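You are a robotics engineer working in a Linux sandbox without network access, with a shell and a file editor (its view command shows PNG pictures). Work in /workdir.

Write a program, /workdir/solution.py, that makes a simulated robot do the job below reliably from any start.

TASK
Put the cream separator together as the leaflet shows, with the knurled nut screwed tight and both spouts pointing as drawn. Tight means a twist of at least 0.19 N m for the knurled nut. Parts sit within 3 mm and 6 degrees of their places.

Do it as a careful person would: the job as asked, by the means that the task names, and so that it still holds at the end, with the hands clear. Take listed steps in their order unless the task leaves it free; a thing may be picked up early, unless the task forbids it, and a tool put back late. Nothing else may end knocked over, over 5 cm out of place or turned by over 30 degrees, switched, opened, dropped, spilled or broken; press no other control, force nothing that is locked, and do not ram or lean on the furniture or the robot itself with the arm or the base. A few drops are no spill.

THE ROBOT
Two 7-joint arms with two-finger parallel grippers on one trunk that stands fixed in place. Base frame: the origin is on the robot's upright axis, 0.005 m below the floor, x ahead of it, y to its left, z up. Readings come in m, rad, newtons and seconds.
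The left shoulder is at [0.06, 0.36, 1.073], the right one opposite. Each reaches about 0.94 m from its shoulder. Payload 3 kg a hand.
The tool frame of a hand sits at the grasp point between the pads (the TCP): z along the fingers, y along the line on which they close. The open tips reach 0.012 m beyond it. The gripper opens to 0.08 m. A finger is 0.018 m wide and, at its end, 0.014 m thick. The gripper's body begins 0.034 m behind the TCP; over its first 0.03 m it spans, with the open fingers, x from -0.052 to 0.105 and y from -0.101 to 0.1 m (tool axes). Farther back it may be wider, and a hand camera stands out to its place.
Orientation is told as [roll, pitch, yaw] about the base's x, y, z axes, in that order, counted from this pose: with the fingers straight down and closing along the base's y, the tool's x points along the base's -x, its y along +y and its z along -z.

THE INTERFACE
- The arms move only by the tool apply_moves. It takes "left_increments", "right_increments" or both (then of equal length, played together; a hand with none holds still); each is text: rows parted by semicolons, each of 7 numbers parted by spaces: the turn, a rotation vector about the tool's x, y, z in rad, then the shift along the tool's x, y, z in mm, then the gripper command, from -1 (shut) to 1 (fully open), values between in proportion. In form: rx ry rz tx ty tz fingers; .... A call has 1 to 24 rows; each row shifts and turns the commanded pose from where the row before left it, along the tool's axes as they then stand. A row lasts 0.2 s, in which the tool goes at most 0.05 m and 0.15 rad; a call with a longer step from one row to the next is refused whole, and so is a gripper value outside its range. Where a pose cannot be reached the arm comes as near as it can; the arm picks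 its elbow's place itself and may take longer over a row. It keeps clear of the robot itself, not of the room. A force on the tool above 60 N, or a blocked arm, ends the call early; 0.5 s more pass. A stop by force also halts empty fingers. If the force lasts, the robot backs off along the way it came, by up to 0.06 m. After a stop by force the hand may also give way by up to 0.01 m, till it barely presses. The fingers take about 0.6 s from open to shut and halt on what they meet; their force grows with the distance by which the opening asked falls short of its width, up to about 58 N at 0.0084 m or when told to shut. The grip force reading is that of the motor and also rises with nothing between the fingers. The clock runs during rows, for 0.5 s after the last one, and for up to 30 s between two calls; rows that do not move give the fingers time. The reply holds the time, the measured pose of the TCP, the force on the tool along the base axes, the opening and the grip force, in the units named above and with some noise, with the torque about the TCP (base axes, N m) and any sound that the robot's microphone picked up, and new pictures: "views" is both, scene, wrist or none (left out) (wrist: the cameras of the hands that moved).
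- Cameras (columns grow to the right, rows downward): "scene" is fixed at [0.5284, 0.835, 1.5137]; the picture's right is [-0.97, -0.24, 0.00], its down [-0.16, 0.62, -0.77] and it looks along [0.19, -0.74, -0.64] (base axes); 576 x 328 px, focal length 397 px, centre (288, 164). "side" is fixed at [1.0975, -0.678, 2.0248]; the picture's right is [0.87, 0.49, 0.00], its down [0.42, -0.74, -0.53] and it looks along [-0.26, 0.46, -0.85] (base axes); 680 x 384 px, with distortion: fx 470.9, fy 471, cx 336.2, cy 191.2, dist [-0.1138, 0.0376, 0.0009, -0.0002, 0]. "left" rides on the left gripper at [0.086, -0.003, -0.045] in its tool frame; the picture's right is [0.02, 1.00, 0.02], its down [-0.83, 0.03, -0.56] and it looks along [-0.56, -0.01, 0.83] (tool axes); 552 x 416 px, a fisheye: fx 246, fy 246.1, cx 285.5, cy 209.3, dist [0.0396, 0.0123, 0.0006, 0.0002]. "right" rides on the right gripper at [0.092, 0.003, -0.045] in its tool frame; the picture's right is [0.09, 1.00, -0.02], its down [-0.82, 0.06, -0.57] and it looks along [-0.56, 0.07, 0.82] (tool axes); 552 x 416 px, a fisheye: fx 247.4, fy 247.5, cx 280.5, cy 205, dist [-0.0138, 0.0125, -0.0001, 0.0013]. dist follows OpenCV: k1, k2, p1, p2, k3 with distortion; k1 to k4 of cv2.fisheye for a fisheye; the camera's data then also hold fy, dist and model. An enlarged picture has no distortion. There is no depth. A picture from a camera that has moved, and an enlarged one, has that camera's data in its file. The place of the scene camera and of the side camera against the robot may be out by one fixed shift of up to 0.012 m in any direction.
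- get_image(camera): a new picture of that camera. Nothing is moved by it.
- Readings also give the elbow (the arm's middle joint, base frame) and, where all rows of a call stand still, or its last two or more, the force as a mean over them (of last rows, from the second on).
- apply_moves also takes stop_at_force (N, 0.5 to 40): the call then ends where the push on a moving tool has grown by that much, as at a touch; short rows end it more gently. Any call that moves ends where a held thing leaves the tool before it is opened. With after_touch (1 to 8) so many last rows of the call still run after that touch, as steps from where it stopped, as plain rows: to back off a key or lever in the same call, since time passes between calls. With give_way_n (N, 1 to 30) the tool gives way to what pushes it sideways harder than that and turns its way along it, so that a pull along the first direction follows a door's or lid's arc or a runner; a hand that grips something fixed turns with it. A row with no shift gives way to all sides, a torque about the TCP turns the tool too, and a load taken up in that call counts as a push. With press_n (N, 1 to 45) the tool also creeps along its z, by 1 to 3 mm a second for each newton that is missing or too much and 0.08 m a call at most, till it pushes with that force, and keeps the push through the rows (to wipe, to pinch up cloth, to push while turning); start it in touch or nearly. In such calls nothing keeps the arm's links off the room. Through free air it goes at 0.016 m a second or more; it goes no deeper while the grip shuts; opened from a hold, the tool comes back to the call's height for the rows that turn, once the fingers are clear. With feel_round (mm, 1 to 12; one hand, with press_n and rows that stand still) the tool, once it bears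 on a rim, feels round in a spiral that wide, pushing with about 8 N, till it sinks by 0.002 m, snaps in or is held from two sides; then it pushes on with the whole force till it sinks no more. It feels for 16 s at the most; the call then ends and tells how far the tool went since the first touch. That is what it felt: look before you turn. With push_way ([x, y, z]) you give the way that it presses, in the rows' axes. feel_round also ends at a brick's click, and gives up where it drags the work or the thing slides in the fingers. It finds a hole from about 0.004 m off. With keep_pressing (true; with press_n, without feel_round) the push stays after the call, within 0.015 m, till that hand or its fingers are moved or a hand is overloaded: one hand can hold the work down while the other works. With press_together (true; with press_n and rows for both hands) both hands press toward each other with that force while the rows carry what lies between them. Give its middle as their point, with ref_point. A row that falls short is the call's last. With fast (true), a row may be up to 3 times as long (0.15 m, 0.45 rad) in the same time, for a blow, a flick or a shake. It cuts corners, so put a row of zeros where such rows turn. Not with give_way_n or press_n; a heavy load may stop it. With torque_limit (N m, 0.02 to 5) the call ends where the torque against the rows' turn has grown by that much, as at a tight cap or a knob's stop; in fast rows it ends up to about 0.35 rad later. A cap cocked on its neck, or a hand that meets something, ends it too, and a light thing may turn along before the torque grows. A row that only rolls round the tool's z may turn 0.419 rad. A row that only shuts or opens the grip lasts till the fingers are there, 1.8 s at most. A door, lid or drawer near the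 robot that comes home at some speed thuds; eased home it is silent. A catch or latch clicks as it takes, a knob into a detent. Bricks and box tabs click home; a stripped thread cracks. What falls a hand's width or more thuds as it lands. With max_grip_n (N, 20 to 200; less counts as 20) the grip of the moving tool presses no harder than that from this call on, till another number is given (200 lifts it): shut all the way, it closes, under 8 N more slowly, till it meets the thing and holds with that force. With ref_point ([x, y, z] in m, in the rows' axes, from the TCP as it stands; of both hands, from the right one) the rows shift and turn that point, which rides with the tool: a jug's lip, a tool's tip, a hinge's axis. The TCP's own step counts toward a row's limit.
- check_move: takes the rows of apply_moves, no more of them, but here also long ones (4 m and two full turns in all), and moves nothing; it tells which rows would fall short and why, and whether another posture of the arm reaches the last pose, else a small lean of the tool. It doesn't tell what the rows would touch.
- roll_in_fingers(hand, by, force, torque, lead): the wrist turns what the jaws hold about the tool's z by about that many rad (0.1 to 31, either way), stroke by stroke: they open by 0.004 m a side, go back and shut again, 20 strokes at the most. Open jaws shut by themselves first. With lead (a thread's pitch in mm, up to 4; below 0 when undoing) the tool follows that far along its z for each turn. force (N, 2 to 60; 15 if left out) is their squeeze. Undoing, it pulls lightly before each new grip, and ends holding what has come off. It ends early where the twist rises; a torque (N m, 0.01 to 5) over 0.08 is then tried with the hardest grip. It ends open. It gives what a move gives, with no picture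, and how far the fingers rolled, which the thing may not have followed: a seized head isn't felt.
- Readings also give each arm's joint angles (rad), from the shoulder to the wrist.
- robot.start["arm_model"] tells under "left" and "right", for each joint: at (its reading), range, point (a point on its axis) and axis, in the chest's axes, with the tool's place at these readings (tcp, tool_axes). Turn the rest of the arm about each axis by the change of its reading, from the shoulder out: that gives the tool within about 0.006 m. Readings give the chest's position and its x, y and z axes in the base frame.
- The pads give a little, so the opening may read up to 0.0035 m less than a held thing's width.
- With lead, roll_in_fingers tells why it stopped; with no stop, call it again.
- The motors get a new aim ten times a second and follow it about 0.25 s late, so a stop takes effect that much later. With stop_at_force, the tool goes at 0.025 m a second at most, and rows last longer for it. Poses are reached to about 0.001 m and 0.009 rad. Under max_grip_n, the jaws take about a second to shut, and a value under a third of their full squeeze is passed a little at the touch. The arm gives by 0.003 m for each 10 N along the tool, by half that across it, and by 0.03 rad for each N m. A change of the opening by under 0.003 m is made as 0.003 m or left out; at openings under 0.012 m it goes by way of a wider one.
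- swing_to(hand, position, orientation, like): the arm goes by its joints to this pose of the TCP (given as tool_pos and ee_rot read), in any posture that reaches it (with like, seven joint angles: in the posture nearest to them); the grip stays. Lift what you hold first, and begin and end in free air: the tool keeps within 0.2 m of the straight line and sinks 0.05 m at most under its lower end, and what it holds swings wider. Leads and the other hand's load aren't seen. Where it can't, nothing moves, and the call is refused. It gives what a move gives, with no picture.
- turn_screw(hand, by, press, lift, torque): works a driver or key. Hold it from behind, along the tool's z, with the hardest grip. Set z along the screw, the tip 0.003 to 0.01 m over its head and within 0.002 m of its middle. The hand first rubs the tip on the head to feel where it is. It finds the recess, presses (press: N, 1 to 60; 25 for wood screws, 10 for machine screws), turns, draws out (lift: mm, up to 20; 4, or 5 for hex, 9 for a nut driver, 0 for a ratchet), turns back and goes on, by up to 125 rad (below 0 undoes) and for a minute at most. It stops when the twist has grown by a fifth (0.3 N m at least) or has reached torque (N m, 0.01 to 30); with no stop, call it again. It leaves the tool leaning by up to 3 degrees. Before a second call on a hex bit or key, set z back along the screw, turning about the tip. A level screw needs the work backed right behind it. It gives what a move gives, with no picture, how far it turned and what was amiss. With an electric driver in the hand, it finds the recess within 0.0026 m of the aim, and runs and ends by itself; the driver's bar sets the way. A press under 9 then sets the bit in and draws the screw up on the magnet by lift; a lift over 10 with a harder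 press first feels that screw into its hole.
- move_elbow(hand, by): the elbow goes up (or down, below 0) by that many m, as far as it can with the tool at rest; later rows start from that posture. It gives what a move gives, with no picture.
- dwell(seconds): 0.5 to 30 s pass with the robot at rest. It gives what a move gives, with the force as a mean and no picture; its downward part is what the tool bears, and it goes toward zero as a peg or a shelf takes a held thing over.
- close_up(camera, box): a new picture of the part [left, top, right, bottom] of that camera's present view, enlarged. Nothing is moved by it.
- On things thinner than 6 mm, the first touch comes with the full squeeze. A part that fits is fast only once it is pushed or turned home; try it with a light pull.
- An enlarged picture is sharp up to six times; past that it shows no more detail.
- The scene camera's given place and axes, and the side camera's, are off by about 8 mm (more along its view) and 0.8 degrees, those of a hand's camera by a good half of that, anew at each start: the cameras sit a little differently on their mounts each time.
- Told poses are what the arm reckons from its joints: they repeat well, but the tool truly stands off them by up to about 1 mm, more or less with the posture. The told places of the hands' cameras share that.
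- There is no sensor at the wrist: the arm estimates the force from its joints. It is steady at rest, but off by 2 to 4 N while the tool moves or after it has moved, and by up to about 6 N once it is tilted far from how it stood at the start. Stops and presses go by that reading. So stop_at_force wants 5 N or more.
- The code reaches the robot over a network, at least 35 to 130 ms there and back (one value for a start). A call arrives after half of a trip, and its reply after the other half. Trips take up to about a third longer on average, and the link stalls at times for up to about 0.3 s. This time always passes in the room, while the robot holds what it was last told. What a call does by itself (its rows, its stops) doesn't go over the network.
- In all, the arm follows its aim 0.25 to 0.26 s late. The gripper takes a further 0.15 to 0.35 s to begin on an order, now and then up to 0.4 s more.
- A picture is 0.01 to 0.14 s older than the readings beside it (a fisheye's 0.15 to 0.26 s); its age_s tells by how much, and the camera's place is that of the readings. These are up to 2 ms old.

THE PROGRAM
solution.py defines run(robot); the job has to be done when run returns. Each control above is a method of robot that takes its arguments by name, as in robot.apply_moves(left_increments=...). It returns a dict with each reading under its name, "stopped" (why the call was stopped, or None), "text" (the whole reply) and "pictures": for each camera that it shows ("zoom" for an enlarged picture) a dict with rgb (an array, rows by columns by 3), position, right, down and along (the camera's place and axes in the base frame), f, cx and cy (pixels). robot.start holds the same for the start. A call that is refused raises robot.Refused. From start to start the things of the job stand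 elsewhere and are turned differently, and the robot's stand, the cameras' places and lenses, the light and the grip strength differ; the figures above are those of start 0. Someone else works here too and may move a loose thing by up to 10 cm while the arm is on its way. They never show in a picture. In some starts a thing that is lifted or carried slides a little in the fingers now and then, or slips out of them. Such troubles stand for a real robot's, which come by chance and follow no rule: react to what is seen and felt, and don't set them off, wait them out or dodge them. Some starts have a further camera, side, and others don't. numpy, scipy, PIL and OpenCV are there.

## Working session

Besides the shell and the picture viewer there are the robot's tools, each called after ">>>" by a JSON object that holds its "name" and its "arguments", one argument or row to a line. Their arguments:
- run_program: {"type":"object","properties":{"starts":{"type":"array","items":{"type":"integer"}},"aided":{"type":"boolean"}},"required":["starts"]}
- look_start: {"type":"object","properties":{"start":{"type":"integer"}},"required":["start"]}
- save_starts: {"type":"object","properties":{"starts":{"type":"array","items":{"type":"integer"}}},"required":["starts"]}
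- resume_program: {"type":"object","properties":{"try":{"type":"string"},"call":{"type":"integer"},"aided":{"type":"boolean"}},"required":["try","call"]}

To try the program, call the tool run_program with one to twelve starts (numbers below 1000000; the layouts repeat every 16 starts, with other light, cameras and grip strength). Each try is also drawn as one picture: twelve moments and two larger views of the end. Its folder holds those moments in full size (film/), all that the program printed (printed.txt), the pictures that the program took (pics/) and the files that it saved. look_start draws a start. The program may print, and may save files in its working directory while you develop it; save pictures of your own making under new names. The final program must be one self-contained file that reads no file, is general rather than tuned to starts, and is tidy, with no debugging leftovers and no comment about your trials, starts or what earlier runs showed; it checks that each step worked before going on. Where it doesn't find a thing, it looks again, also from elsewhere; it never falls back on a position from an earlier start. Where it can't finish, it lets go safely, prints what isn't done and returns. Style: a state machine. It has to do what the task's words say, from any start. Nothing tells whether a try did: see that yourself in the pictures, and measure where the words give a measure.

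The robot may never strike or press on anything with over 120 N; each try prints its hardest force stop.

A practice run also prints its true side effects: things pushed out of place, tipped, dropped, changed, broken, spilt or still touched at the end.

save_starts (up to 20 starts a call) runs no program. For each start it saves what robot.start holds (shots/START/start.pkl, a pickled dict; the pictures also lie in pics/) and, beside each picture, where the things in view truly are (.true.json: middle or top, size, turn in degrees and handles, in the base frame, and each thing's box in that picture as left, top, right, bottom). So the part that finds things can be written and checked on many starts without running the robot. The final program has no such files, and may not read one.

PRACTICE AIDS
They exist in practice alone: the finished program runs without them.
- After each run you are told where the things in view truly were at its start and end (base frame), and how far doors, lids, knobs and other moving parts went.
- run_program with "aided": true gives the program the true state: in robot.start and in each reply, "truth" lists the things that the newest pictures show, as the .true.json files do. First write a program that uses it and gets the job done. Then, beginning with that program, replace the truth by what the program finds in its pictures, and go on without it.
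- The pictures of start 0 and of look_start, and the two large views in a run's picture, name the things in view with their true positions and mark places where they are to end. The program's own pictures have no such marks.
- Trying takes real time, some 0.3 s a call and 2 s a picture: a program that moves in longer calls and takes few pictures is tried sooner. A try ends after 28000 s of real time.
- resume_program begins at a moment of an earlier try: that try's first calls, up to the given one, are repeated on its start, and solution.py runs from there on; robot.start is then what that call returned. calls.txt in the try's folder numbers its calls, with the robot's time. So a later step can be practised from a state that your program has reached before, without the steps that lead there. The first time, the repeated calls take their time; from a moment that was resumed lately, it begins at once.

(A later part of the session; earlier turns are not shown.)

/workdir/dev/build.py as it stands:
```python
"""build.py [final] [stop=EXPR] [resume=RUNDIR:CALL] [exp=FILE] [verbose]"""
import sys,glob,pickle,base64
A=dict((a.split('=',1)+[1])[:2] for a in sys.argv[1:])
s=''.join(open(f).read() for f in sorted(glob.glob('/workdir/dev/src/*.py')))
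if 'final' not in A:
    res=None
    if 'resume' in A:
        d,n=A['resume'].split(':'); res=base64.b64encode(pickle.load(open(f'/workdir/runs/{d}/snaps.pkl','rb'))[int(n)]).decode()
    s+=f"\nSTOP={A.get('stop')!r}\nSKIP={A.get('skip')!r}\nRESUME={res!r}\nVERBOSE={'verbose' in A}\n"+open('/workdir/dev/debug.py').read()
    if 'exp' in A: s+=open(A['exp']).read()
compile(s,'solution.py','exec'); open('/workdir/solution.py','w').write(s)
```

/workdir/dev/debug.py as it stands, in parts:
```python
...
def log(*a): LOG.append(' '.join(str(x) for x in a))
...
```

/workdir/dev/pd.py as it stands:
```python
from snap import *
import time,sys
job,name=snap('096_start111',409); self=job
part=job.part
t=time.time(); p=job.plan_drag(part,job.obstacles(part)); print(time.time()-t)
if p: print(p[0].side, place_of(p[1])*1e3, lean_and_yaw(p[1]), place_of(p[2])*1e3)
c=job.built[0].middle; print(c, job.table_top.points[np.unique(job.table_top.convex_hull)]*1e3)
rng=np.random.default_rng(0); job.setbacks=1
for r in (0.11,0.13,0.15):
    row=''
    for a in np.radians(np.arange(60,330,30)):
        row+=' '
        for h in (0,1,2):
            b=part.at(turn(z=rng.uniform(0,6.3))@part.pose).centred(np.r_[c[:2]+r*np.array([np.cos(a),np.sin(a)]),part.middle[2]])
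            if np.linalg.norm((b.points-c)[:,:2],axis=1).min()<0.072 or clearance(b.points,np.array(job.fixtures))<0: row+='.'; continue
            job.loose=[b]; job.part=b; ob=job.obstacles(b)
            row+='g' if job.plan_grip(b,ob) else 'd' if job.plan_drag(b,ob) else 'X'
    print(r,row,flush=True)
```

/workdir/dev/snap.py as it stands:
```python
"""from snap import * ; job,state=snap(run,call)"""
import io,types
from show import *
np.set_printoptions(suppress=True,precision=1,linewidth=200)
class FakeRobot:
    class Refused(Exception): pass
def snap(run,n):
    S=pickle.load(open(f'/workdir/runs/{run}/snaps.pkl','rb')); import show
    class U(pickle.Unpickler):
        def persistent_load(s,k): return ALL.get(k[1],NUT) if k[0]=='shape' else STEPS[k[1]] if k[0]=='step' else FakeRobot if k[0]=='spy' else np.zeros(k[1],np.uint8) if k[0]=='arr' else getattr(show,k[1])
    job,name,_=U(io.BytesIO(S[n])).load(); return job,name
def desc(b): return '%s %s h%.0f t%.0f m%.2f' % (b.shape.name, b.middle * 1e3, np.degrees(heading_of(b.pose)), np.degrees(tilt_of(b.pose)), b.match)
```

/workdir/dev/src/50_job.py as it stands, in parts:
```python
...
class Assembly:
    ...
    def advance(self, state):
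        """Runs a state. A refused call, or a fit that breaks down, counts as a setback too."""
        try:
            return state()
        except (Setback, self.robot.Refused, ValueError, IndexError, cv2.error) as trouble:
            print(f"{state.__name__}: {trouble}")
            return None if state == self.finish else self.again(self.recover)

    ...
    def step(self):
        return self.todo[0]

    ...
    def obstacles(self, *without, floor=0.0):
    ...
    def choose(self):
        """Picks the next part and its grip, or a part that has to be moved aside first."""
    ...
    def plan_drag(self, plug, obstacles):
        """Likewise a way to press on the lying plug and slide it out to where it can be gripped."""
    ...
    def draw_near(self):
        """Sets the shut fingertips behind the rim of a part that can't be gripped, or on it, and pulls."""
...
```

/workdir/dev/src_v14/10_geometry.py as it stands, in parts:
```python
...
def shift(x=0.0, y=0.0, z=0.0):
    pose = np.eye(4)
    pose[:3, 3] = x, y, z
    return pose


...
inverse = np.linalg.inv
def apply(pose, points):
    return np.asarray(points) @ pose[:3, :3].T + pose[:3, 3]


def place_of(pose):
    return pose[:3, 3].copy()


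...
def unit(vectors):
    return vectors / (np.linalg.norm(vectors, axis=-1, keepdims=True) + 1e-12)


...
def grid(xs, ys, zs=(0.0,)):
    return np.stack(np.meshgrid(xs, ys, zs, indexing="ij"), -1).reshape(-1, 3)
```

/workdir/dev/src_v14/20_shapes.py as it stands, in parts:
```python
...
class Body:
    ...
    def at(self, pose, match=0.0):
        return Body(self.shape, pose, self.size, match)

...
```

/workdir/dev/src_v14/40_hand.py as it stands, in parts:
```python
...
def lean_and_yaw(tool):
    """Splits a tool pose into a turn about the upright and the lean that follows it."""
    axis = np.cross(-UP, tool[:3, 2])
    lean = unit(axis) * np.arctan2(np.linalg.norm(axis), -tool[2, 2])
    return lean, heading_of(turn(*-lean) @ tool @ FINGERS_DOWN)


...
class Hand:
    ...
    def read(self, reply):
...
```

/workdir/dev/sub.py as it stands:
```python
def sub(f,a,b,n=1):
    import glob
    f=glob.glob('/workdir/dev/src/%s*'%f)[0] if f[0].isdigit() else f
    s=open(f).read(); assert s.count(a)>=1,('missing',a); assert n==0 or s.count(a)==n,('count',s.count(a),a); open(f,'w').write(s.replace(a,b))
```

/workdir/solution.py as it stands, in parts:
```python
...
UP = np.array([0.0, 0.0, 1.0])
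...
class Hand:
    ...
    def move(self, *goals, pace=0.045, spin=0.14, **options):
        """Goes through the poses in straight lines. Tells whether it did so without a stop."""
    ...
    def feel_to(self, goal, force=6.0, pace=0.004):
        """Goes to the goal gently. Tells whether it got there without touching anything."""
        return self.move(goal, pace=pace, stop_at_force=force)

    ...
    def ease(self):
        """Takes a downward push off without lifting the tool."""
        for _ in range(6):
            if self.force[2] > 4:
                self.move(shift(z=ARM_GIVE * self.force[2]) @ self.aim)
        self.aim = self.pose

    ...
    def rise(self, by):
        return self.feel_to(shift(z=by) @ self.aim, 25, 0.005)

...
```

View /workdir/dev/a.png

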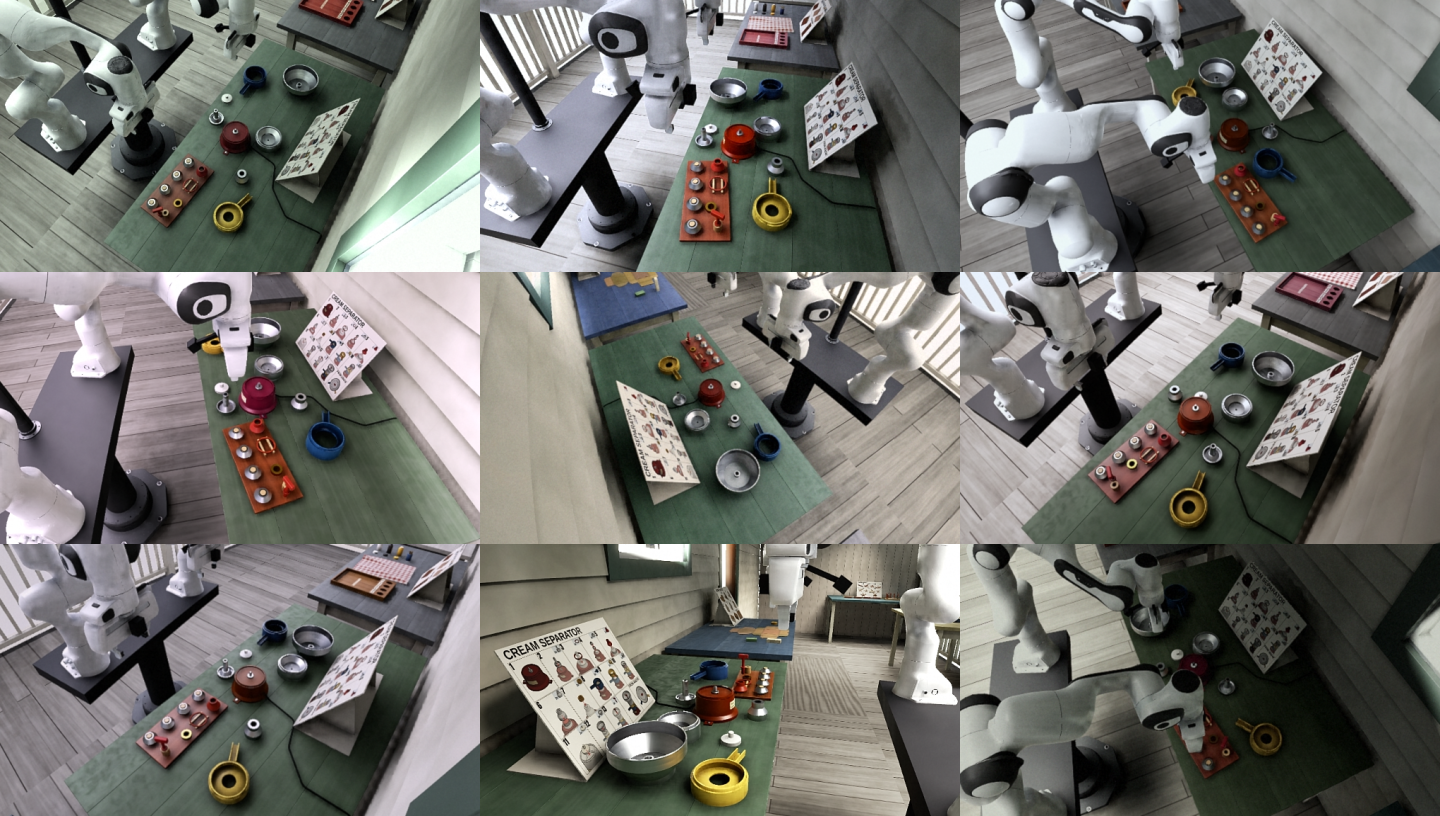

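```bash
cd /workdir/dev && python3 - <<'EOF'
from sub import sub
sub('40','''        """Points under the wrist and the forearm, in the base frame."""''','''        """Points under the wrist and the forearm, which stands out on the inner side; in the base frame."""''')
sub('40','''        return apply(frame, grid(np.arange(-0.2, 0.05, 0.04), (-0.07, 0, 0.07), (-0.06,)))
''','''        along = np.arange(-0.2, 0.05, 0.04)
        return apply(frame, np.vstack([grid(along, (-0.07, 0, 0.07), (-0.06,)),
                                       grid(along, (-0.13 * self.outward,), (-0.05,))]))
''')
EOF
python3 build.py; cat > fa.py <<'EOF'
from snap import *
import sys
new=Hand.forearm
def old(self,tool): return new(self,tool)[:21]
for run in sorted(os.listdir('/workdir/runs')):
    if run[:3] not in sys.argv[1:]: continue
    for l in open(f'/workdir/runs/{run}/log.txt'):
        if l.startswith('@') and ' choose ' in l and any(k in l for k in ('float','tank','plug','spout')):
            n=int(l.split()[0][1:]); out=[]
            for f in (old,new):
                Hand.forearm=f
                job,name=snap(run,n)
                if name!='choose': break
                for h in job.hands: h.winding=0
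                nx=job.choose(); g=job.grip
                out.append((nx.__name__,job.step.shape.name,job.part.shape.name)+((g.hand.side,round(np.degrees(lean_and_yaw(g.tool)[1])),round(float(np.linalg.norm(lean_and_yaw(g.tool)[0])),2)) if g else ()))
            if out and out[0]!=out[1]: print(run,n,*out,flush=True)
EOF
(time python3 fa.py 093 096 > fa1.txt 2>&1 &  time python3 fa.py 094 092 > fa2.txt 2>&1; wait); cat fa1.txt fa2.txt
```

```text
real	1m13.110s
user	1m9.721s
sys	0m0.503s

real	2m10.751s
user	2m5.437s
sys	0m0.728s
```

```bash
cd /workdir/dev && python3 pd.py; python3 build.py resume=096_start111:409
```

```text
1.2940895557403564
right [795.7 -92.9 770. ] (array([ 0.3, -0.1,  0. ]), np.float64(1.3089969389957472)) [ 21.9 -33.5   0. ]
[0.7 0.1 0.8] [[ 630.  -365.5]
 [ 836.3 -298.4]
 [ 746.9  395.6]
 [ 575.9   39.3]
 [ 576.5  401.8]
 [ 834.    -3.4]]
0.11  .X. ddd ..d ..d ..d X.. XX. ... X.X
0.13  ddd gdd ddd dgg XXX XXX ... ... dXd
0.15  ddd dXd ddd ddd XgX XXg ... ... ddd
```

>>> {"name": "resume_program", "arguments": {
  "try": "096_start111",
  "call": 409,
  "aided": true
}}

```text
start 111: the program ran to its end; ended at 1022 s after 73 calls; force stops 0; side effects: none; picture: runs/098_start111/film.png
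truly, at the start (base frame, m): bowl bottom middle [0.834, -0.003, 0.784], turned -87.0 degrees; rubber ring middle [0.683, -0.204, 0.767]; cone disc middle [0.601, -0.135, 0.774], turned -98.0 degrees; cone disc middle [0.61, -0.211, 0.774], turned -60.0 degrees; cone disc middle [0.62, -0.288, 0.774], turned 31.0 degrees; cone disc middle [0.63, -0.365, 0.774], turned 73.0 degrees; top disc middle [0.674, -0.125, 0.781], turned -129.0 degrees; bowl hood middle [0.576, 0.04, 0.772], turned -101.0 degrees; milk spout middle [0.849, -0.265, 0.773], turned 68.0 degrees; cream spout middle [0.573, 0.367, 0.765], turned -95.0 degrees; float chamber middle [0.754, 0.222, 0.77], turned -68.0 degrees; float middle [0.608, 0.214, 0.762], turned -79.0 degrees; milk tank middle [0.746, 0.396, 0.786], turned -94.0 degrees; tap plug middle [0.719, -0.334, 0.799], turned -175.0 degrees; knurled nut middle [0.686, -0.268, 0.763], turned -35.0 degrees; drying board middle [0.652, -0.245, 0.765], turned -83.0 degrees
truly, at the end (base frame, m): milk spout middle [0.689, 0.084, 0.841], turned 124.0 degrees; cream spout middle [0.692, 0.023, 0.88], turned -116.0 degrees; float chamber middle [0.708, 0.054, 0.916], turned -76.0 degrees; milk tank middle [0.707, 0.055, 0.974], turned -119.0 degrees; tap plug middle [0.708, 0.054, 0.98], turned -86.0 degrees
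done 15, real 206 s
```

```bash
cd /workdir/dev && head -42 ../runs/098_start111/log.txt | cut -c1-190
```

```text
@409 t0 r0/86MB choose tap plug right
@409 t0 r0/91MB draw_near tap plug right
      #413  {'stop_at_force': 6.0} [795.3 -93.2 773.4] F [-2.2, -1.0, 5.8] Tz 0.13 o 0.0 30.1 
      #414  {'stop_at_force': 15} [ 817.2 -124.9  773.5] F [-4.5, 2.3, 7.0] Tz -0.13 o 0.0 30.1 
      #415  {'stop_at_force': 25} [ 817.2 -126.   800.7] F [-0.7, 0.1, -0.9] Tz -0.2 o 0.0 30.2 
@415 t874 r12/98MB look_for tap plug right
    locate#421 8 first 0.56 tap plug [ 694.7 -188.5  703.5] h99.7 t17.5 m0.36 TRUE-seen [101.3  52.9  11.1] yaw -57.0 tilt 94 z [0.742, 0.768]
    locate#427 193 first 0.00 tap plug [ 749.5 -165.9  758.2] h-56.7 t94.0 m0.62 TRUE-seen [ 0.2  0.8 -0.3] yaw -57.0 tilt 94 z [0.742, 0.768]
     tap plug [ 749.5 -165.9  758.2] h-56.7 t94.0 m0.62 TRUE-seen [ 0.2  0.8 -0.3] yaw -57.0 tilt 94 z [0.742, 0.768]
@427 t908 r77/242MB choose tap plug right
    grip tap plug right yaw 33 lean 0.07 reach 0.053 room 0.012
@427 t908 r77/242MB approach tap plug right
    fit#429 1 tap plug [ 749.5 -165.8  758.9] h-56.7 t94.0 m0.58 TRUE-seen [ 0.3  0.7 -1. ] yaw -57.0 tilt 94 z [0.742, 0.768]
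    fit#431 1 tap plug [ 748.7 -166.4  759.1] h-56.4 t94.0 m0.56 TRUE-seen [ 1.2  1.1 -1.2] yaw -57.0 tilt 94 z [0.742, 0.768]
    fit#431 2 tap plug [ 749.7 -165.7  758.4] h-56.6 t94.0 m0.51 TRUE-seen [ 0.1  0.5 -0.5] yaw -57.0 tilt 94 z [0.742, 0.768]
@431 t936 r94/242MB take tap plug right
      #435  {'stop_at_force': 8} [ 759.9 -159.1  763.7] F [-0.7, -0.8, 0.4] Tz -0.23 o 0.0282 0.1 
      #436  {'max_grip_n': 200} [ 760.  -159.1  763.7] F [-0.7, -0.7, 0.4] Tz -0.22 o 0.011 39.3 
      #437  {'stop_at_force': 25} [ 759.8 -159.3  793.5] F [-0.6, -0.3, -0.5] Tz -0.13 o 0.011 39.2 
@437 t945 r99/242MB carry tap plug right
@437 t945 r99/242MB hand_over tap plug right
    fit#439 1 tap plug [ 561.   -29.6 1143.5] h-0.4 t45.3 m0.55 TRUE-seen [-0.7  0.6  0.7] yaw -1.0 tilt 45 z [1.137, 1.211]
    fit#441 1 tap plug [ 560.4  -28.5 1145.4] h-0.6 t44.9 m0.63 TRUE-seen [ 0.8 -0.3 -1.3] yaw -1.0 tilt 45 z [1.137, 1.211]
      #442  {'stop_at_force': 12} [ 558.    25.7 1198.7] F [2.7, 0.3, 0.0] Tz 0.21 o 0.029 0.0 
      #443  {'max_grip_n': 200} [ 557.9   25.8 1198.9] F [2.7, -0.4, -0.7] Tz 0.16 o 0.0125 39.4 
@446 t969 r124/242MB carry tap plug left
@447 t973 r128/242MB line_up tap plug left
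    fit#448 1 tap plug [ 706.7   51.1 1042.3] h-84.4 t0.5 m0.71 TRUE-seen [ 0.4  0.3 -0.5] yaw -85.0 tilt 1 z [1.042, 1.127]
    fit#449 1 milk tank [709.3  52.3 934.3] h-24.8 t0.0 m0.62 TRUE-seen [-0.3  0.7 -0.5] yaw -119.0 tilt 0 z [0.934, 1.014]
    in hand: shift [-13.5  -0.7  70.5] turn [-70.  -68.4 -70.1]
@449 t973 r131/242MB lower tap plug left
      #455  {'stop_at_force': 6} [ 709.4   54.4 1040.8] F [1.7, -0.3, 0.3] Tz 0.19 o 0.0125 39.1 
@455 t984 r140/242MB press_home tap plug left
@472 t998 r182/242MB let_go tap plug left
      #473  {'max_grip_n': 200} [ 707.8   56.6 1014.6] F [2.0, 0.4, -0.2] Tz 0.22 o 0.0243 0.1 
      #474  {'stop_at_force': 25} [ 707.6   57.5 1062.5] F [1.9, 0.4, -0.4] Tz 0.17 o 0.0243 0.0 
@474 t1003 r187/242MB check tap plug left
    fit#476 1 tap plug [707.7  54.5 938.8] h-86.0 t0.4 m0.69 TRUE-seen [ 0.3 -0.3 -1.1] yaw -86.0 tilt 1 z [0.938, 1.023]
@476 t1005 r191/242MB review  left
    fit#478 1 milk spout [708.   54.3 814. ] h124.0 t0.0 m0.75 TRUE-seen [0.5 0.8 0.2] yaw 124.0 tilt 0 z [0.814, 0.868]
@478 t1008 r196/242MB review  left
    fit#480 1 cream spout [707.7  54.5 862.2] h-116.3 t0.0 m0.67 TRUE-seen [-0.4 -0.2 -0.7] yaw -116.0 tilt 0 z [0.862, 0.899]
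```

```bash
cd /workdir/dev && cat > xd.py <<'EOF'

def experiment(job, spy):
    plug = job.part
    inward = shift(*-0.062 * unit((plug.middle - job.built[0].middle) * (1, 1, 0)))
    there = plug.at(inward @ plug.pose)
    hand, tool, pull = job.plan_drag(there, job.obstacles(plug))
    log('plan', hand.side, lean_and_yaw(tool), place_of(pull) * 1e3)
    real = job.plan_drag
    job.__class__.plan_drag = lambda self, *a: (hand, inverse(inward) @ tool, inward)
    state = job.draw_near()
    job.__class__.plan_drag = real.__func__
    while state: state = job.advance(state)
EOF
python3 build.py resume=096_start111:409 exp=xd.py; python3 - <<'EOF'
from snap import *
job,name=snap('096_start111',409); plug=job.part
for d in (0.04,0.05,0.062,0.07):
    inward = shift(*-d * unit((plug.middle - job.built[0].middle) * (1, 1, 0)))
    p=job.plan_drag(plug.at(inward @ plug.pose), job.obstacles(plug)); print(d,p and (lean_and_yaw(p[1]),place_of(p[2])*1e3))
EOF
```

```text
0.04 ((array([ 0.3,  0.1, -0. ]), np.float64(1.8325957145940461)), array([ 43.8, -66.9,   0. ]))
0.05 ((array([ 0.3,  0.1, -0. ]), np.float64(2.0943951023931953)), array([ 43.8, -66.9,   0. ]))
0.062 None
0.07 None
```

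```bash
cd /workdir/dev && sed -i 's/-0.062/-0.05/' xd.py && python3 build.py resume=096_start111:409 exp=xd.py
```

```text
(no output)
```

>>> {"name": "resume_program", "arguments": {
  "try": "096_start111",
  "call": 409,
  "aided": true
}}

```text
start 111: the program ran to its end; ended at 1292 s after 136 calls; force stops 0; side effects: none; picture: runs/099_start111/film.png
truly, at the start (base frame, m): bowl bottom middle [0.834, -0.003, 0.784], turned -87.0 degrees; rubber ring middle [0.683, -0.204, 0.767]; cone disc middle [0.601, -0.135, 0.774], turned -98.0 degrees; cone disc middle [0.61, -0.211, 0.774], turned -60.0 degrees; cone disc middle [0.62, -0.288, 0.774], turned 31.0 degrees; cone disc middle [0.63, -0.365, 0.774], turned 73.0 degrees; top disc middle [0.674, -0.125, 0.781], turned -129.0 degrees; bowl hood middle [0.576, 0.04, 0.772], turned -101.0 degrees; milk spout middle [0.849, -0.265, 0.773], turned 68.0 degrees; cream spout middle [0.573, 0.367, 0.765], turned -95.0 degrees; float chamber middle [0.754, 0.222, 0.77], turned -68.0 degrees; float middle [0.608, 0.214, 0.762], turned -79.0 degrees; milk tank middle [0.746, 0.396, 0.786], turned -94.0 degrees; tap plug middle [0.719, -0.334, 0.799], turned -175.0 degrees; knurled nut middle [0.686, -0.268, 0.763], turned -35.0 degrees; drying board middle [0.652, -0.245, 0.765], turned -83.0 degrees
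truly, at the end (base frame, m): milk spout middle [0.689, 0.084, 0.841], turned 121.0 degrees; cream spout middle [0.691, 0.022, 0.88], turned -117.0 degrees; float chamber middle [0.708, 0.054, 0.916], turned -76.0 degrees; milk tank middle [0.708, 0.054, 0.974], turned -120.0 degrees; tap plug middle [0.708, 0.054, 0.98], turned -82.0 degrees
done 15, real 715 s
```

```bash
cd /workdir/dev && grep -v "^      #" ../runs/099_start111/log.txt | head -32 | cut -c1-150; sed -n '/def inspect/,/def free_spots/p' src/50_job.py
```

```text
plan right (array([ 0.3,  0.1, -0. ]), np.float64(2.0943951023931953)) [ 43.8 -66.9   0. ]
@414 t874 r13/98MB look_for tap plug right
    locate#420 8 first 0.56 tap plug [ 695.8 -184.6  699.2] h-80.3 t17.3 m0.35 TRUE-seen [83.1 76.8 15.4] yaw -58.0 tilt 94 z [0.742, 0.768]
    locate#426 193 first 0.00 tap plug [ 732.8 -137.5  757.3] h121.9 t93.8 m0.59 TRUE-seen [-0.6  1.2  0.5] yaw -58.0 tilt 94 z [0.742, 0.768]
     tap plug [ 732.8 -137.5  757.3] h121.9 t93.8 m0.59 TRUE-seen [-0.6  1.2  0.5] yaw -58.0 tilt 94 z [0.742, 0.768]
@426 t909 r111/250MB choose tap plug right
@426 t909 r111/250MB draw_near tap plug right
@432 t953 r134/250MB look_for tap plug right
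    locate#438 8 first 0.58 tap plug [678.9   3.9 759.1] h-1.8 t14.0 m0.19 TRUE-seen [  83.6 -111.   -45.1] yaw -59.0 tilt 94 z [0.742, 0.768]
    locate#444 193 first 0.00 tap plug [ 732.6 -136.9  757.5] h120.5 t93.8 m0.60 TRUE-seen [0.  0.5 0.3] yaw -59.0 tilt 94 z [0.742, 0.768]
     tap plug [ 732.6 -136.9  757.5] h120.5 t93.8 m0.60 TRUE-seen [0.  0.5 0.3] yaw -59.0 tilt 94 z [0.742, 0.768]
@444 t1005 r256/252MB choose tap plug right
@444 t1005 r256/252MB draw_near tap plug right
@450 t1048 r281/252MB look_for tap plug right
    locate#458 193 first 0.00 tap plug [ 732.5 -138.8  757.6] h119.9 t93.9 m0.67 TRUE-seen [-0.1  0.8  0.3] yaw -60.0 tilt 94 z [0.742, 0.768]
     tap plug [ 732.5 -138.8  757.6] h119.9 t93.9 m0.67 TRUE-seen [-0.1  0.8  0.3] yaw -60.0 tilt 94 z [0.742, 0.768]
@458 t1067 r360/252MB choose tap plug right
@458 t1067 r360/252MB draw_near tap plug right
@464 t1110 r389/252MB look_for tap plug right
    locate#470 8 first 0.62 tap plug [ 681.6 -252.4  774.4] h98.8 t10.9 m0.26 TRUE-seen [ 92.9 140.2 -60.9] yaw -60.0 tilt 94 z [0.742, 0.768]
    locate#476 193 first 0.00 tap plug [ 732.8 -139.2  757.6] h119.4 t93.8 m0.67 TRUE-seen [-0.5  0.5  0.2] yaw -60.0 tilt 94 z [0.742, 0.768]
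     tap plug [ 732.8 -139.2  757.6] h119.4 t93.8 m0.67 TRUE-seen [-0.5  0.5  0.2] yaw -60.0 tilt 94 z [0.742, 0.768]
@476 t1146 r488/252MB choose tap plug right
    grip tap plug right yaw 29 lean 0.01 reach 0.076 room -0.001
@476 t1146 r488/252MB approach tap plug right
    fit#478 1 tap plug [ 732.4 -139.5  758.4] h119.4 t93.8 m0.56 TRUE-seen [-0.2  0.8 -0.5] yaw -60.0 tilt 94 z [0.742, 0.768]
    fit#480 1 tap plug [ 731.5 -139.9  758.7] h119.7 t93.8 m0.56 TRUE-seen [ 0.8  1.  -0.9] yaw -60.0 tilt 94 z [0.742, 0.768]
    fit#480 2 tap plug [ 732.5 -139.4  758.1] h119.5 t93.8 m0.52 TRUE-seen [-0.2  0.6 -0.3] yaw -60.0 tilt 94 z [0.742, 0.768]
@480 t1181 r513/252MB take tap plug right
@485 t1189 r534/252MB carry tap plug right
@485 t1189 r534/252MB hand_over tap plug right
    fit#487 1 tap plug [ 558.3  -28.4 1144.5] h179.9 t45.9 m0.48 TRUE-seen [0.2 0.1 0.1] yaw -3.0 tilt 47 z [1.137, 1.211]
    def inspect(self, seated, lowest=0.0):
        """Looks at a part that should be on its seat, if need be from several sides.

        Gives the part as it really sits, or None where it isn't seen there.
        """
        frame, views, starts = shift(*seated.middle), [], []
        lowest = max(lowest, seated.middle[2] - 0.006)
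        first = np.clip(self.hand.twist(self.hand.aim), -1.5, 1.5)
        for yaw in (first, first - np.copysign(1.4, first), first - np.copysign(0.7, first)):
            views.append(self.view_of(seated.middle, 0.16 + 1.2 * seated.extent,
                                      seated.extent + 0.012, yaw))
            guess = best_heading(views, seated, 0.3) if seated.shape.period > np.pi else seated
            guesses = [guess]
            if seated.shape is RING:
                guesses.append(search(views[-1], perched(seated), 0.003, self.built))
            fits = starts = starts + [hunt(views[-1:], body, NEAR_ITS_SEAT, frame, self.built) for body in guesses]
            if len(views) > 1:
                fits = [refine(views, body, NEAR_ITS_SEAT, self.built, (6, 4, 2.5, 2), frame)
                        for body in starts + [guess]]
            seen = best_of([body for body in fits if body.middle[2] > lowest
                            and has_its_colour(views[-1], body)], 0.25)
            seen = seen and on_level(views[-1], seen, max(seen.pose[2, 3], seated.pose[2, 3]))
            if seen and self.sits_right(seen, seated, 0.0018):
                break
        return seen

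    def sits_right(self, seen, seated, within=0.0026):
        shape = seen.shape
        twist = heading_of(seen.pose) - self.heading - self.drawn.get(shape, 0.0)
        offset = seen.middle - seated.middle
        offset[2] -= np.clip(offset[2], 0, self.step.slack * self.size)
        return (seen.match > SEEN and np.linalg.norm(offset) < within
                and tilt_of(seen.pose) < 0.06 + 0.005 * self.setbacks
                and (not shape.period or abs(wrapped(twist, shape.period)) < MOST_TWIST))

    def check(self):
        part = self.part
        part.pose = self.goal @ shift(z=self.step.seat * self.size)
        seen = self.inspect(part)
        if seen and self.sits_right(seen, part) and (self.tight or part.shape is not NUT):
            self.built.append(seen if part.shape is DISC else part)
            self.todo.pop(0)
            self.part, self.failed_grips = None, []
            if not self.todo:
                return self.review
            self.setbacks = 0
            return self.choose
        if seen is None:
            raise Setback(f"the {part.shape.name} isn't seen on its seat")
        part.pose = seen.pose
        if part.shape is RING:
            return self.again(self.tuck_ring)
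        if part.shape is NUT and part.pose[2, 3] < self.goal[2, 3] + (THREAD_START + 2) * self.size:
            return self.again(self.screw)
        self.loose.append(part)
        return self.again(self.choose)

    def tuck_ring(self):
        """With the side of the shut fingers, pushes in the ring where it lies on the bowl's rim."""
        rim = apply(self.part.drawing, circle(RING.radius, 0)[:, :3]) - place_of(self.goal)
        spot = rim[(np.hypot(rim[:, 0], rim[:, 1]) + rim[:, 2]).argmax()]
        frame = standing(place_of(self.goal), np.arctan2(spot[1], spot[0]))
        height = OVER_BOWL_RIM * self.size + TIP + 0.0007 * (self.setbacks % 2 == 0)
        tools = [[frame @ turn(z=off) @ shift(radius + 0.009, 0, height) @ FINGERS_DOWN
                  for radius in (np.hypot(*spot[:2]) + 0.005, 28.5 * self.size)] for off in (0, 0.4, -0.4)]
        hand, (start, end) = min(product(self.hands, tools), key=lambda way: way[0].strain(way[1][0]) > 0.8)
        self.use(hand)
        hand.jaw = 0.0
        self.travel(shift(z=0.08) @ start)
        hand.feel_to(start, pace=0.005)
        hand.settle(start)
        hand.feel_to(end, pace=0.001)
        hand.move(start, shift(z=0.08) @ start, pace=0.015)
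        return self.check

    def review(self):
        """With all parts on, looks whether the next spout still points as drawn."""
        if not self.to_review:
            return self.finish
        spout = self.built_part(self.to_review[0])
        drawn, channel = self.heading + self.drawn[spout.shape], apply(spout.drawing, (80, 0, 20))
        self.use(self.nearest_hand(channel))
        yaw = wrapped(drawn + np.pi - self.hand.bearing(channel)) + 0.4 * np.sin(2 * self.setbacks)
        view = self.view_of(channel, 0.26, 0.1, yaw)
        spout.pose[:2, 3] = self.hand.base.pose[:2, 3]
        others = [body for body in self.built if body is not spout]
        seen = best_heading([view], spout, np.pi / 2)
        seen = refine([view], search(view, spun(seen, steps(0.04, 0.01)), 0.003, others), ON_ITS_LEVEL, others)
        if seen.match < DOUBTFUL:
            raise Setback(f"the {spout.shape.name} isn't seen on its seat")
        spout.pose = seen.pose
        if abs(wrapped(heading_of(spout.pose) - drawn)) > MOST_TWIST:
            return self.again(self.turn_spout)
        self.to_review.pop(0)
        return self.review

    def turn_spout(self):
        """Takes a spout's channel loosely between the fingers and leads it round."""
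        spout = self.built_part(self.to_review[0])
        by = wrapped(self.heading + self.drawn[spout.shape] - heading_of(spout.pose))
        (_, _, floor), (end, half, _) = np.multiply(spout.shape.boxes[0], self.size)
        astride = shift(end - 0.012, 0, floor) @ turn(y=0.6) @ tool_pose(UP * TIP, np.pi)
        arc = [spout.pose @ turn(z=angle) @ astride for angle in np.linspace(0, by, 8)]
        self.use(min(self.hands, key=lambda hand: max(map(hand.strain, arc)) + (hand is not self.hand)))
        hand = self.hand
        hand.jaw = 2 * half + 0.014
        self.travel(shift(z=0.03) @ arc[0])
        if hand.feel_to(arc[0]):
            hand.set_jaw(2 * half + 0.003)
            hand.move(*arc[1:], pace=0.004, stop_at_force=10)
            hand.set_jaw(2 * half + 0.014)
        hand.rise(0.03)
        self.part, self.todo = self.built.pop(), STEPS[-1:]         # the plug may have turned with it
        return self.check

    def free_spots(self, obstacles):
```

```bash
cd /workdir/dev && grep "^      #" ../runs/099_start111/log.txt | head -12 | cut -c1-150; diff -rq src src_v14
```

```text
      #412  {'stop_at_force': 6.0} [ 736.3 -131.5  775.6] F [-1.1, -1.7, 0.7] Tz -0.09 o 0.0 30.1 
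      #413  {'stop_at_force': 15} [719.2 -84.5 775.5] F [-0.9, 0.0, -0.1] Tz -0.26 o 0.0 30.1 
      #414  {'stop_at_force': 25} [719.1 -83.7 806.4] F [-0.7, 0.1, -0.4] Tz -0.22 o 0.0 30.1 
      #430  {'stop_at_force': 6.0} [798.4 -92.  773.5] F [-0.7, 0.3, 0.0] Tz -0.13 o 0.0 29.8 stopped in row 4 (right hand): touch
      #431  {'stop_at_force': 15} [ 812.1 -129.   773.5] F [-1.1, -1.3, 0.6] Tz -0.13 o 0.0 30.3 
      #432  {'stop_at_force': 25} [ 812.1 -129.2  803.8] F [-1.0, -1.6, -1.4] Tz -0.16 o 0.0 30.1 
      #446  {} [799.2 -92.1 778.8] F [-1.2, 0.7, -1.1] Tz -0.08 o 0.0 27.0 the right forearm leant on something, up to 4 N
      #448  {'stop_at_force': 6.0} [799.6 -93.6 773.5] F [-0.3, -0.5, 0.1] Tz -0.12 o 0.0 27.4 stopped in row 4 (right hand): touch
      #449  {'stop_at_force': 15} [ 813.  -130.8  773.9] F [-0.4, -0.3, 0.1] Tz -0.01 o 0.0 26.9 
      #450  {'stop_at_force': 25} [ 813.  -131.   803.7] F [-0.5, -0.2, -1.1] Tz -0.11 o 0.0 27.0 
      #459  {} [800.1 -95.  790.9] F [-2.0, -1.1, -0.1] Tz -0.17 o 0.0 26.8 the right forearm leant on something, up to 9 N
      #460  {} [800.1 -94.5 778.7] F [0.0, -0.7, -0.1] Tz -0.06 o 0.0 27.1 the right forearm leant on something, up to 6 N
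Files src/40_hand.py and src_v14/40_hand.py differ
Files src/50_job.py and src_v14/50_job.py differ
```

```bash
cd /workdir/dev && python3 - <<'EOF'
from sub import sub
sub('40','''    def feel_round(self):
        """Presses down lightly and goes round in a small spiral, till the held part sinks."""
        down = (self.aim[:3, :3].T @ -UP).tolist()
        self.move(*[self.aim] * 8, press_n=10, push_way=down, feel_round=3)
        self.ease()
''','''    def press_along(self, *goals, **options):
        """Presses down lightly, and keeps that push on its way through the poses."""
        down = (self.aim[:3, :3].T @ -UP).tolist()
        self.move(*[self.aim] * 8, *goals, pace=0.008, press_n=10, push_way=down, **options)
        self.ease()

    def feel_round(self):
        """Goes round in a small spiral, till the held part sinks."""
        self.press_along(feel_round=3)
''')
sub('40','(-0.13 * self.outward,), (-0.05,)','(-0.145 * self.outward,), (-0.05,)')
sub('50','''        if not (hand.feel_to(tool, pace=0.002) or pressed):
            hand.rise(0.002)
        hand.feel_to(pull @ hand.aim, 15)
''','''        touched = not hand.feel_to(tool, pace=0.002)
        if pressed:
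            hand.press_along(pull @ hand.aim)
        else:
            if touched:
                hand.rise(0.002)
            hand.feel_to(pull @ hand.aim, 15)
''')
EOF
python3 build.py final && cp -r src src_v15 && cd .. && wc solution.py && md5sum solution.py && awk 'length>118' solution.py | wc -l; python3 -m pyflakes solution.py 2>&1 | head; grep -n -i -E "open\(|pickle|truth|debug|trial|earlier run|start [0-9]" solution.py | head; head -30 solution.py
```

```text
  2203  12724 109131 solution.py
f1d953b40c50169a87e85cb5bc5c2416  solution.py
0
python3.13: No module named pyflakes
"""Puts the cream separator together as its leaflet shows.

The parts are found by matching their outlines to the edges in the hand cameras' pictures. A state
machine (class Assembly) takes them one by one: find, grip, carry, line up, seat, let go, check.
Lengths are in metres and poses are 4x4 matrices; only the drawings of the parts are in millimetres.
"""
import time
from contextlib import suppress
from copy import deepcopy
from dataclasses import dataclass, field
from functools import cached_property
from itertools import chain, product

import cv2
import numpy as np
from scipy.spatial import Delaunay, KDTree
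from scipy.spatial.transform import Rotation

MM = 0.001
UP = np.array([0.0, 0.0, 1.0])


# ---------------------------------------------------------------------------------------------
# Poses
# ---------------------------------------------------------------------------------------------

def shift(x=0.0, y=0.0, z=0.0):
    pose = np.eye(4)
    pose[:3, 3] = x, y, z
    return pose
```

>>> {"name": "run_program", "arguments": {
  "starts": [112]
}}

```text
start 112: the program ran to its end; ended at 954 s after 478 calls; force stops 0; side effects: none; picture: runs/100_start112/film.png
truly, at the start (base frame, m): bowl bottom middle [0.596, 0.047, 0.782], turned -91.0 degrees; rubber ring middle [0.678, -0.29, 0.766]; cone disc middle [0.615, -0.208, 0.772], turned -163.0 degrees; cone disc middle [0.607, -0.282, 0.772], turned -16.0 degrees; cone disc middle [0.599, -0.357, 0.772], turned -140.0 degrees; cone disc middle [0.591, -0.431, 0.772], turned -45.0 degrees; top disc middle [0.686, -0.216, 0.778], turned -99.0 degrees; bowl hood middle [0.84, -0.152, 0.77], turned -92.0 degrees; milk spout middle [0.634, 0.315, 0.771], turned -94.0 degrees; cream spout middle [0.887, -0.294, 0.763], turned 75.0 degrees; float chamber middle [0.856, 0.061, 0.768], turned -142.0 degrees; float middle [0.578, 0.174, 0.76], turned -109.0 degrees; milk tank middle [0.849, 0.412, 0.784], turned -86.0 degrees; tap plug middle [0.648, -0.453, 0.796], turned -130.0 degrees; knurled nut middle [0.677, -0.378, 0.761], turned 103.0 degrees; drying board middle [0.639, -0.323, 0.763], turned -96.0 degrees
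truly, at the end (base frame, m): bowl bottom middle [0.725, -0.003, 0.854], turned -161.0 degrees; rubber ring middle [0.725, -0.004, 0.827]; cone disc middle [0.725, -0.003, 0.835], turned -161.0 degrees; cone disc middle [0.725, -0.003, 0.839], turned -11.0 degrees; cone disc middle [0.725, -0.003, 0.844], turned -131.0 degrees; cone disc middle [0.725, -0.003, 0.848], turned -41.0 degrees; top disc middle [0.725, -0.003, 0.859], turned -101.0 degrees; bowl hood middle [0.725, -0.002, 0.854], turned -107.0 degrees; milk spout middle [0.709, 0.027, 0.837], turned 119.0 degrees; cream spout middle [0.708, -0.032, 0.875], turned -121.0 degrees; float chamber middle [0.725, -0.003, 0.909], turned -142.0 degrees; float middle [0.725, -0.002, 0.914], turned -111.0 degrees; milk tank middle [0.724, -0.004, 0.965], turned -117.0 degrees; tap plug middle [0.725, -0.003, 0.971], turned -91.0 degrees; knurled nut middle [0.725, -0.003, 0.885], turned -48.0 degrees
```

```bash
cd /workdir/dev && python3 - <<'EOF'
from snap import *
job,name=snap('096_start111',409); plug=job.part
for d in (0,0.02,0.03,0.04,0.05):
    inward = shift(*-d * unit((plug.middle - job.built[0].middle) * (1, 1, 0)))
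    p=job.plan_drag(plug.at(inward @ plug.pose), job.obstacles(plug)); print(d,p and (place_of(p[1])*1e3,lean_and_yaw(p[1]),place_of(p[2])*1e3))
EOF
(python3 fa.py 093 096 > fa1.txt 2>&1 &  python3 fa.py 094 092 > fa2.txt 2>&1; wait); cat fa1.txt fa2.txt; sed -i 's/-0.05 \*/-0.04 */' xd.py; python3 build.py resume=096_start111:409 exp=xd.py
```

```text
0 (array([ 737.8, -135.2,  772.6]), (array([ 0., -0.,  0.]), np.float64(1.5707963267948966)), array([ 21.9, -33.5,   0. ]))
0.02 (array([ 731.3, -116.3,  772.6]), (array([ 0., -0.,  0.]), np.float64(2.0943951023931953)), array([ 25.9, -75.7,   0. ]))
0.03 (array([ 728.1, -101.8,  774.8]), (array([ 0.3, -0. ,  0. ]), np.float64(1.5707963267948966)), array([ 25.9, -75.7,   0. ]))
0.04 (array([723.5, -92.5, 774.8]), (array([ 0.3,  0.1, -0. ]), np.float64(1.8325957145940461)), array([ 43.8, -66.9,   0. ]))
0.05 (array([722.6, -91.8, 775. ]), (array([ 0.9,  0.2, -0. ]), np.float64(-1.3089969389957476)), array([ 43.8, -66.9,   0. ]))
094_start103 412 ('approach', 'float', 'float', 'right', 126, 0.0) ('approach', 'float', 'float', 'right', 66, 0.07)
```

```bash
cd /workdir/dev && sed -i 's/-0.04 \*/-0.05 */' xd.py; python3 build.py resume=096_start111:409 exp=xd.py
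```

```text
(no output)
```

>>> {"name": "resume_program", "arguments": {
  "try": "096_start111",
  "call": 409,
  "aided": true
}}

```text
start 111: the program ran to its end; ended at 1110 s after 90 calls; force stops 0; side effects: none; picture: runs/101_start111/film.png
truly, at the start (base frame, m): bowl bottom middle [0.834, -0.003, 0.784], turned -87.0 degrees; rubber ring middle [0.683, -0.204, 0.767]; cone disc middle [0.601, -0.135, 0.774], turned -98.0 degrees; cone disc middle [0.61, -0.211, 0.774], turned -60.0 degrees; cone disc middle [0.62, -0.288, 0.774], turned 31.0 degrees; cone disc middle [0.63, -0.365, 0.774], turned 73.0 degrees; top disc middle [0.674, -0.125, 0.781], turned -129.0 degrees; bowl hood middle [0.576, 0.04, 0.772], turned -101.0 degrees; milk spout middle [0.849, -0.265, 0.773], turned 68.0 degrees; cream spout middle [0.573, 0.367, 0.765], turned -95.0 degrees; float chamber middle [0.754, 0.222, 0.77], turned -68.0 degrees; float middle [0.608, 0.214, 0.762], turned -79.0 degrees; milk tank middle [0.746, 0.396, 0.786], turned -94.0 degrees; tap plug middle [0.719, -0.334, 0.799], turned -175.0 degrees; knurled nut middle [0.686, -0.268, 0.763], turned -35.0 degrees; drying board middle [0.652, -0.245, 0.765], turned -83.0 degrees
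truly, at the end (base frame, m): bowl bottom middle [0.707, 0.054, 0.859], turned -92.0 degrees; rubber ring middle [0.708, 0.055, 0.83]; cone disc middle [0.707, 0.054, 0.839], turned -96.0 degrees; cone disc middle [0.707, 0.054, 0.844], turned -66.0 degrees; cone disc middle [0.707, 0.054, 0.848], turned 24.0 degrees; cone disc middle [0.707, 0.054, 0.853], turned 84.0 degrees; top disc middle [0.707, 0.054, 0.864], turned -126.0 degrees; bowl hood middle [0.707, 0.054, 0.857], turned -110.0 degrees; milk spout middle [0.688, 0.084, 0.841], turned 124.0 degrees; cream spout middle [0.692, 0.023, 0.88], turned -116.0 degrees; float chamber middle [0.707, 0.054, 0.916], turned -76.0 degrees; float middle [0.707, 0.053, 0.921], turned -94.0 degrees; milk tank middle [0.707, 0.055, 0.974], turned -119.0 degrees; tap plug middle [0.707, 0.054, 0.98], turned -86.0 degrees; knurled nut middle [0.707, 0.054, 0.891], turned 112.0 degrees
done 15, real 387 s
```

```bash
cd /workdir/dev && grep -v "first 0.[1-9]\|^     tap" ../runs/101_start111/log.txt | head -30 | sed "s/'push_way': \[[^]]*\]//" | cut -c1-200; grep -c leant ../runs/101_start111/log.txt
```

```text
plan right (array([ 0.9,  0.2, -0. ]), np.float64(-1.3089969389957476)) [ 43.8 -66.9   0. ]
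      #413  {'stop_at_force': 6.0} [ 738.6 -138.8  775.4] F [-1.1, -2.0, 1.8] Tz -0.08 o 0.0 30.3 
      #414  {'press_n': 10, } [724.3 -95.9 760.6] F [-1.6, -9.3, 4.9] Tz -0.23 o 0.0 30.0 
      #416  {'stop_at_force': 25} [722.4 -92.  789.1] F [-0.9, -3.2, -0.9] Tz -0.17 o 0.0 30.4 
@416 t877 r17/98MB look_for tap plug right
    locate#425 193 first 0.00 tap plug [ 737.4 -138.3  757.8] h128.4 t94.0 m0.64 TRUE-seen [-0.4  1.1  0.2] yaw -52.0 tilt 94 z [0.742, 0.768]
@425 t897 r101/244MB choose tap plug right
@425 t897 r101/244MB draw_near tap plug right
      #428  {'stop_at_force': 6.0} [797.  -90.6 774.2] F [-1.3, -1.1, 0.2] Tz -0.14 o 0.0 30.8 stopped in row 4 (right hand): touch
      #429  {'press_n': 10, } [ 811.4 -124.6  774.1] F [-3.0, 2.8, 10.4] Tz -0.16 o 0.0 30.1 
      #433  {'stop_at_force': 25} [ 810.9 -128.1  803.5] F [-0.4, -1.6, -0.7] Tz -0.04 o 0.0 30.2 
@433 t943 r135/244MB look_for tap plug right
    locate#445 193 first 0.00 tap plug [ 750.  -166.2  757.3] h127.3 t93.8 m0.66 TRUE-seen [-0.5  0.6  0.5] yaw -53.0 tilt 94 z [0.742, 0.768]
@445 t995 r234/246MB choose tap plug right
    grip tap plug right yaw 37 lean 0.01 reach 0.068 room 0.011
@445 t995 r234/246MB approach tap plug right
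    fit#447 1 tap plug [ 749.2 -166.   757.6] h127.1 t93.8 m0.54 TRUE-seen [0.2 0.6 0.2] yaw -53.0 tilt 94 z [0.742, 0.768]
    fit#449 1 tap plug [ 748.5 -166.6  758.1] h127.3 t93.8 m0.50 TRUE-seen [ 1.   1.  -0.3] yaw -53.0 tilt 94 z [0.742, 0.768]
    fit#449 2 tap plug [ 749.1 -166.1  757.7] h127.2 t93.8 m0.50 TRUE-seen [0.3 0.6 0.1] yaw -53.0 tilt 94 z [0.742, 0.768]
@449 t1026 r254/246MB take tap plug right
      #452  {'stop_at_force': 8} [ 758.4 -158.9  764.6] F [-1.0, -1.3, 0.4] Tz -0.1 o 0.0285 0.1 
      #453  {'max_grip_n': 200} [ 758.4 -159.   764.5] F [-1.1, -1.3, 0.3] Tz -0.1 o 0.011 39.4 
      #454  {'stop_at_force': 25} [ 758.1 -159.3  794.1] F [0.1, 1.3, -0.6] Tz -0.04 o 0.011 39.0 
@454 t1034 r260/246MB carry tap plug right
@454 t1034 r260/246MB hand_over tap plug right
    fit#456 1 tap plug [ 560.9  -30.3 1145.8] h179.7 t47.9 m0.59 TRUE-seen [0.1 0.9 0.8] yaw 0.0 tilt 47 z [1.139, 1.211]
    fit#458 1 tap plug [ 559.9  -28.6 1147.5] h179.9 t47.5 m0.62 TRUE-seen [-0.1  0.5 -1.1] yaw 0.0 tilt 47 z [1.139, 1.211]
      #459  {'stop_at_force': 12} [ 557.1   28.1 1198.7] F [2.4, 0.0, -0.5] Tz 0.12 o 0.0286 0.1 
      #460  {'max_grip_n': 200} [ 556.9   27.9 1198.8] F [2.4, 0.1, -0.5] Tz 0.15 o 0.0125 39.4 
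@463 t1058 r291/246MB carry tap plug left
0
```

```bash
cd /workdir/dev && python3 - <<'EOF'
from sub import sub
sub('50','(14, 0, 76), (0, 0, 8)]','(14, 0, 76), (0, 0, 46)]')
EOF
python3 - <<'EOF'
from snap import *
job,name=snap('096_start111',409); plug=job.part
best=None
for d in (0,0.01,0.02,0.03,0.04,0.05):
    inward = shift(*-d * unit((plug.middle - job.built[0].middle) * (1, 1, 0)))
    p=job.plan_drag(plug.at(inward @ plug.pose), job.obstacles(plug)); print(d,p and (place_of(p[1])*1e3,lean_and_yaw(p[1]),place_of(p[2])*1e3))
    if p: best=d
import re
s=open('xd.py').read(); open('xd.py','w').write(re.sub(r'-0\.\d+ \*','-%.2f *'%best,s))
EOF
python3 pd.py | tail -3; python3 build.py resume=096_start111:409 exp=xd.py
```

```text
0 (array([ 771.6, -108.8,  772. ]), (array([ 0.3, -0.1,  0. ]), np.float64(1.3089969389957472)), array([ 21.9, -33.5,   0. ]))
0.01 (array([767.1, -99.2, 772. ]), (array([ 0.3, -0. ,  0. ]), np.float64(1.5707963267948966)), array([ 21.9, -33.5,   0. ]))
0.02 (array([764.9, -98.6, 772.3]), (array([ 0.9,  0.2, -0. ]), np.float64(-1.3089969389957476)), array([ 25.9, -75.7,   0. ]))
0.03 (array([761.7, -89.1, 772.3]), (array([ 0.9,  0.2, -0. ]), np.float64(-1.3089969389957476)), array([ 25.9, -75.7,   0. ]))
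0.04 None
0.05 None
0.11  .X. dXd ..X ..X ..X X.. XX. ... X.X
0.13  dXX gdd Xdd dgg XXX XXX ... ... XXX
0.15  ddd dXd ddd ddd XgX XXg ... ... ddd
```

>>> {"name": "resume_program", "arguments": {
  "try": "096_start111",
  "call": 409,
  "aided": true
}}

```text
start 111: the program ran to its end; ended at 1264 s after 120 calls; force stops 0; side effects: none; picture: runs/102_start111/film.png
truly, at the start (base frame, m): bowl bottom middle [0.834, -0.003, 0.784], turned -87.0 degrees; rubber ring middle [0.683, -0.204, 0.767]; cone disc middle [0.601, -0.135, 0.774], turned -98.0 degrees; cone disc middle [0.61, -0.211, 0.774], turned -60.0 degrees; cone disc middle [0.62, -0.288, 0.774], turned 31.0 degrees; cone disc middle [0.63, -0.365, 0.774], turned 73.0 degrees; top disc middle [0.674, -0.125, 0.781], turned -129.0 degrees; bowl hood middle [0.576, 0.04, 0.772], turned -101.0 degrees; milk spout middle [0.849, -0.265, 0.773], turned 68.0 degrees; cream spout middle [0.573, 0.367, 0.765], turned -95.0 degrees; float chamber middle [0.754, 0.222, 0.77], turned -68.0 degrees; float middle [0.608, 0.214, 0.762], turned -79.0 degrees; milk tank middle [0.746, 0.396, 0.786], turned -94.0 degrees; tap plug middle [0.719, -0.334, 0.799], turned -175.0 degrees; knurled nut middle [0.686, -0.268, 0.763], turned -35.0 degrees; drying board middle [0.652, -0.245, 0.765], turned -83.0 degrees
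truly, at the end (base frame, m): milk spout middle [0.688, 0.084, 0.841], turned 124.0 degrees; cream spout middle [0.692, 0.023, 0.88], turned -116.0 degrees; float chamber middle [0.707, 0.055, 0.916], turned -76.0 degrees; milk tank middle [0.707, 0.055, 0.974], turned -119.0 degrees; tap plug middle [0.707, 0.055, 0.98], turned -86.0 degrees
done 15, real 658 s
```

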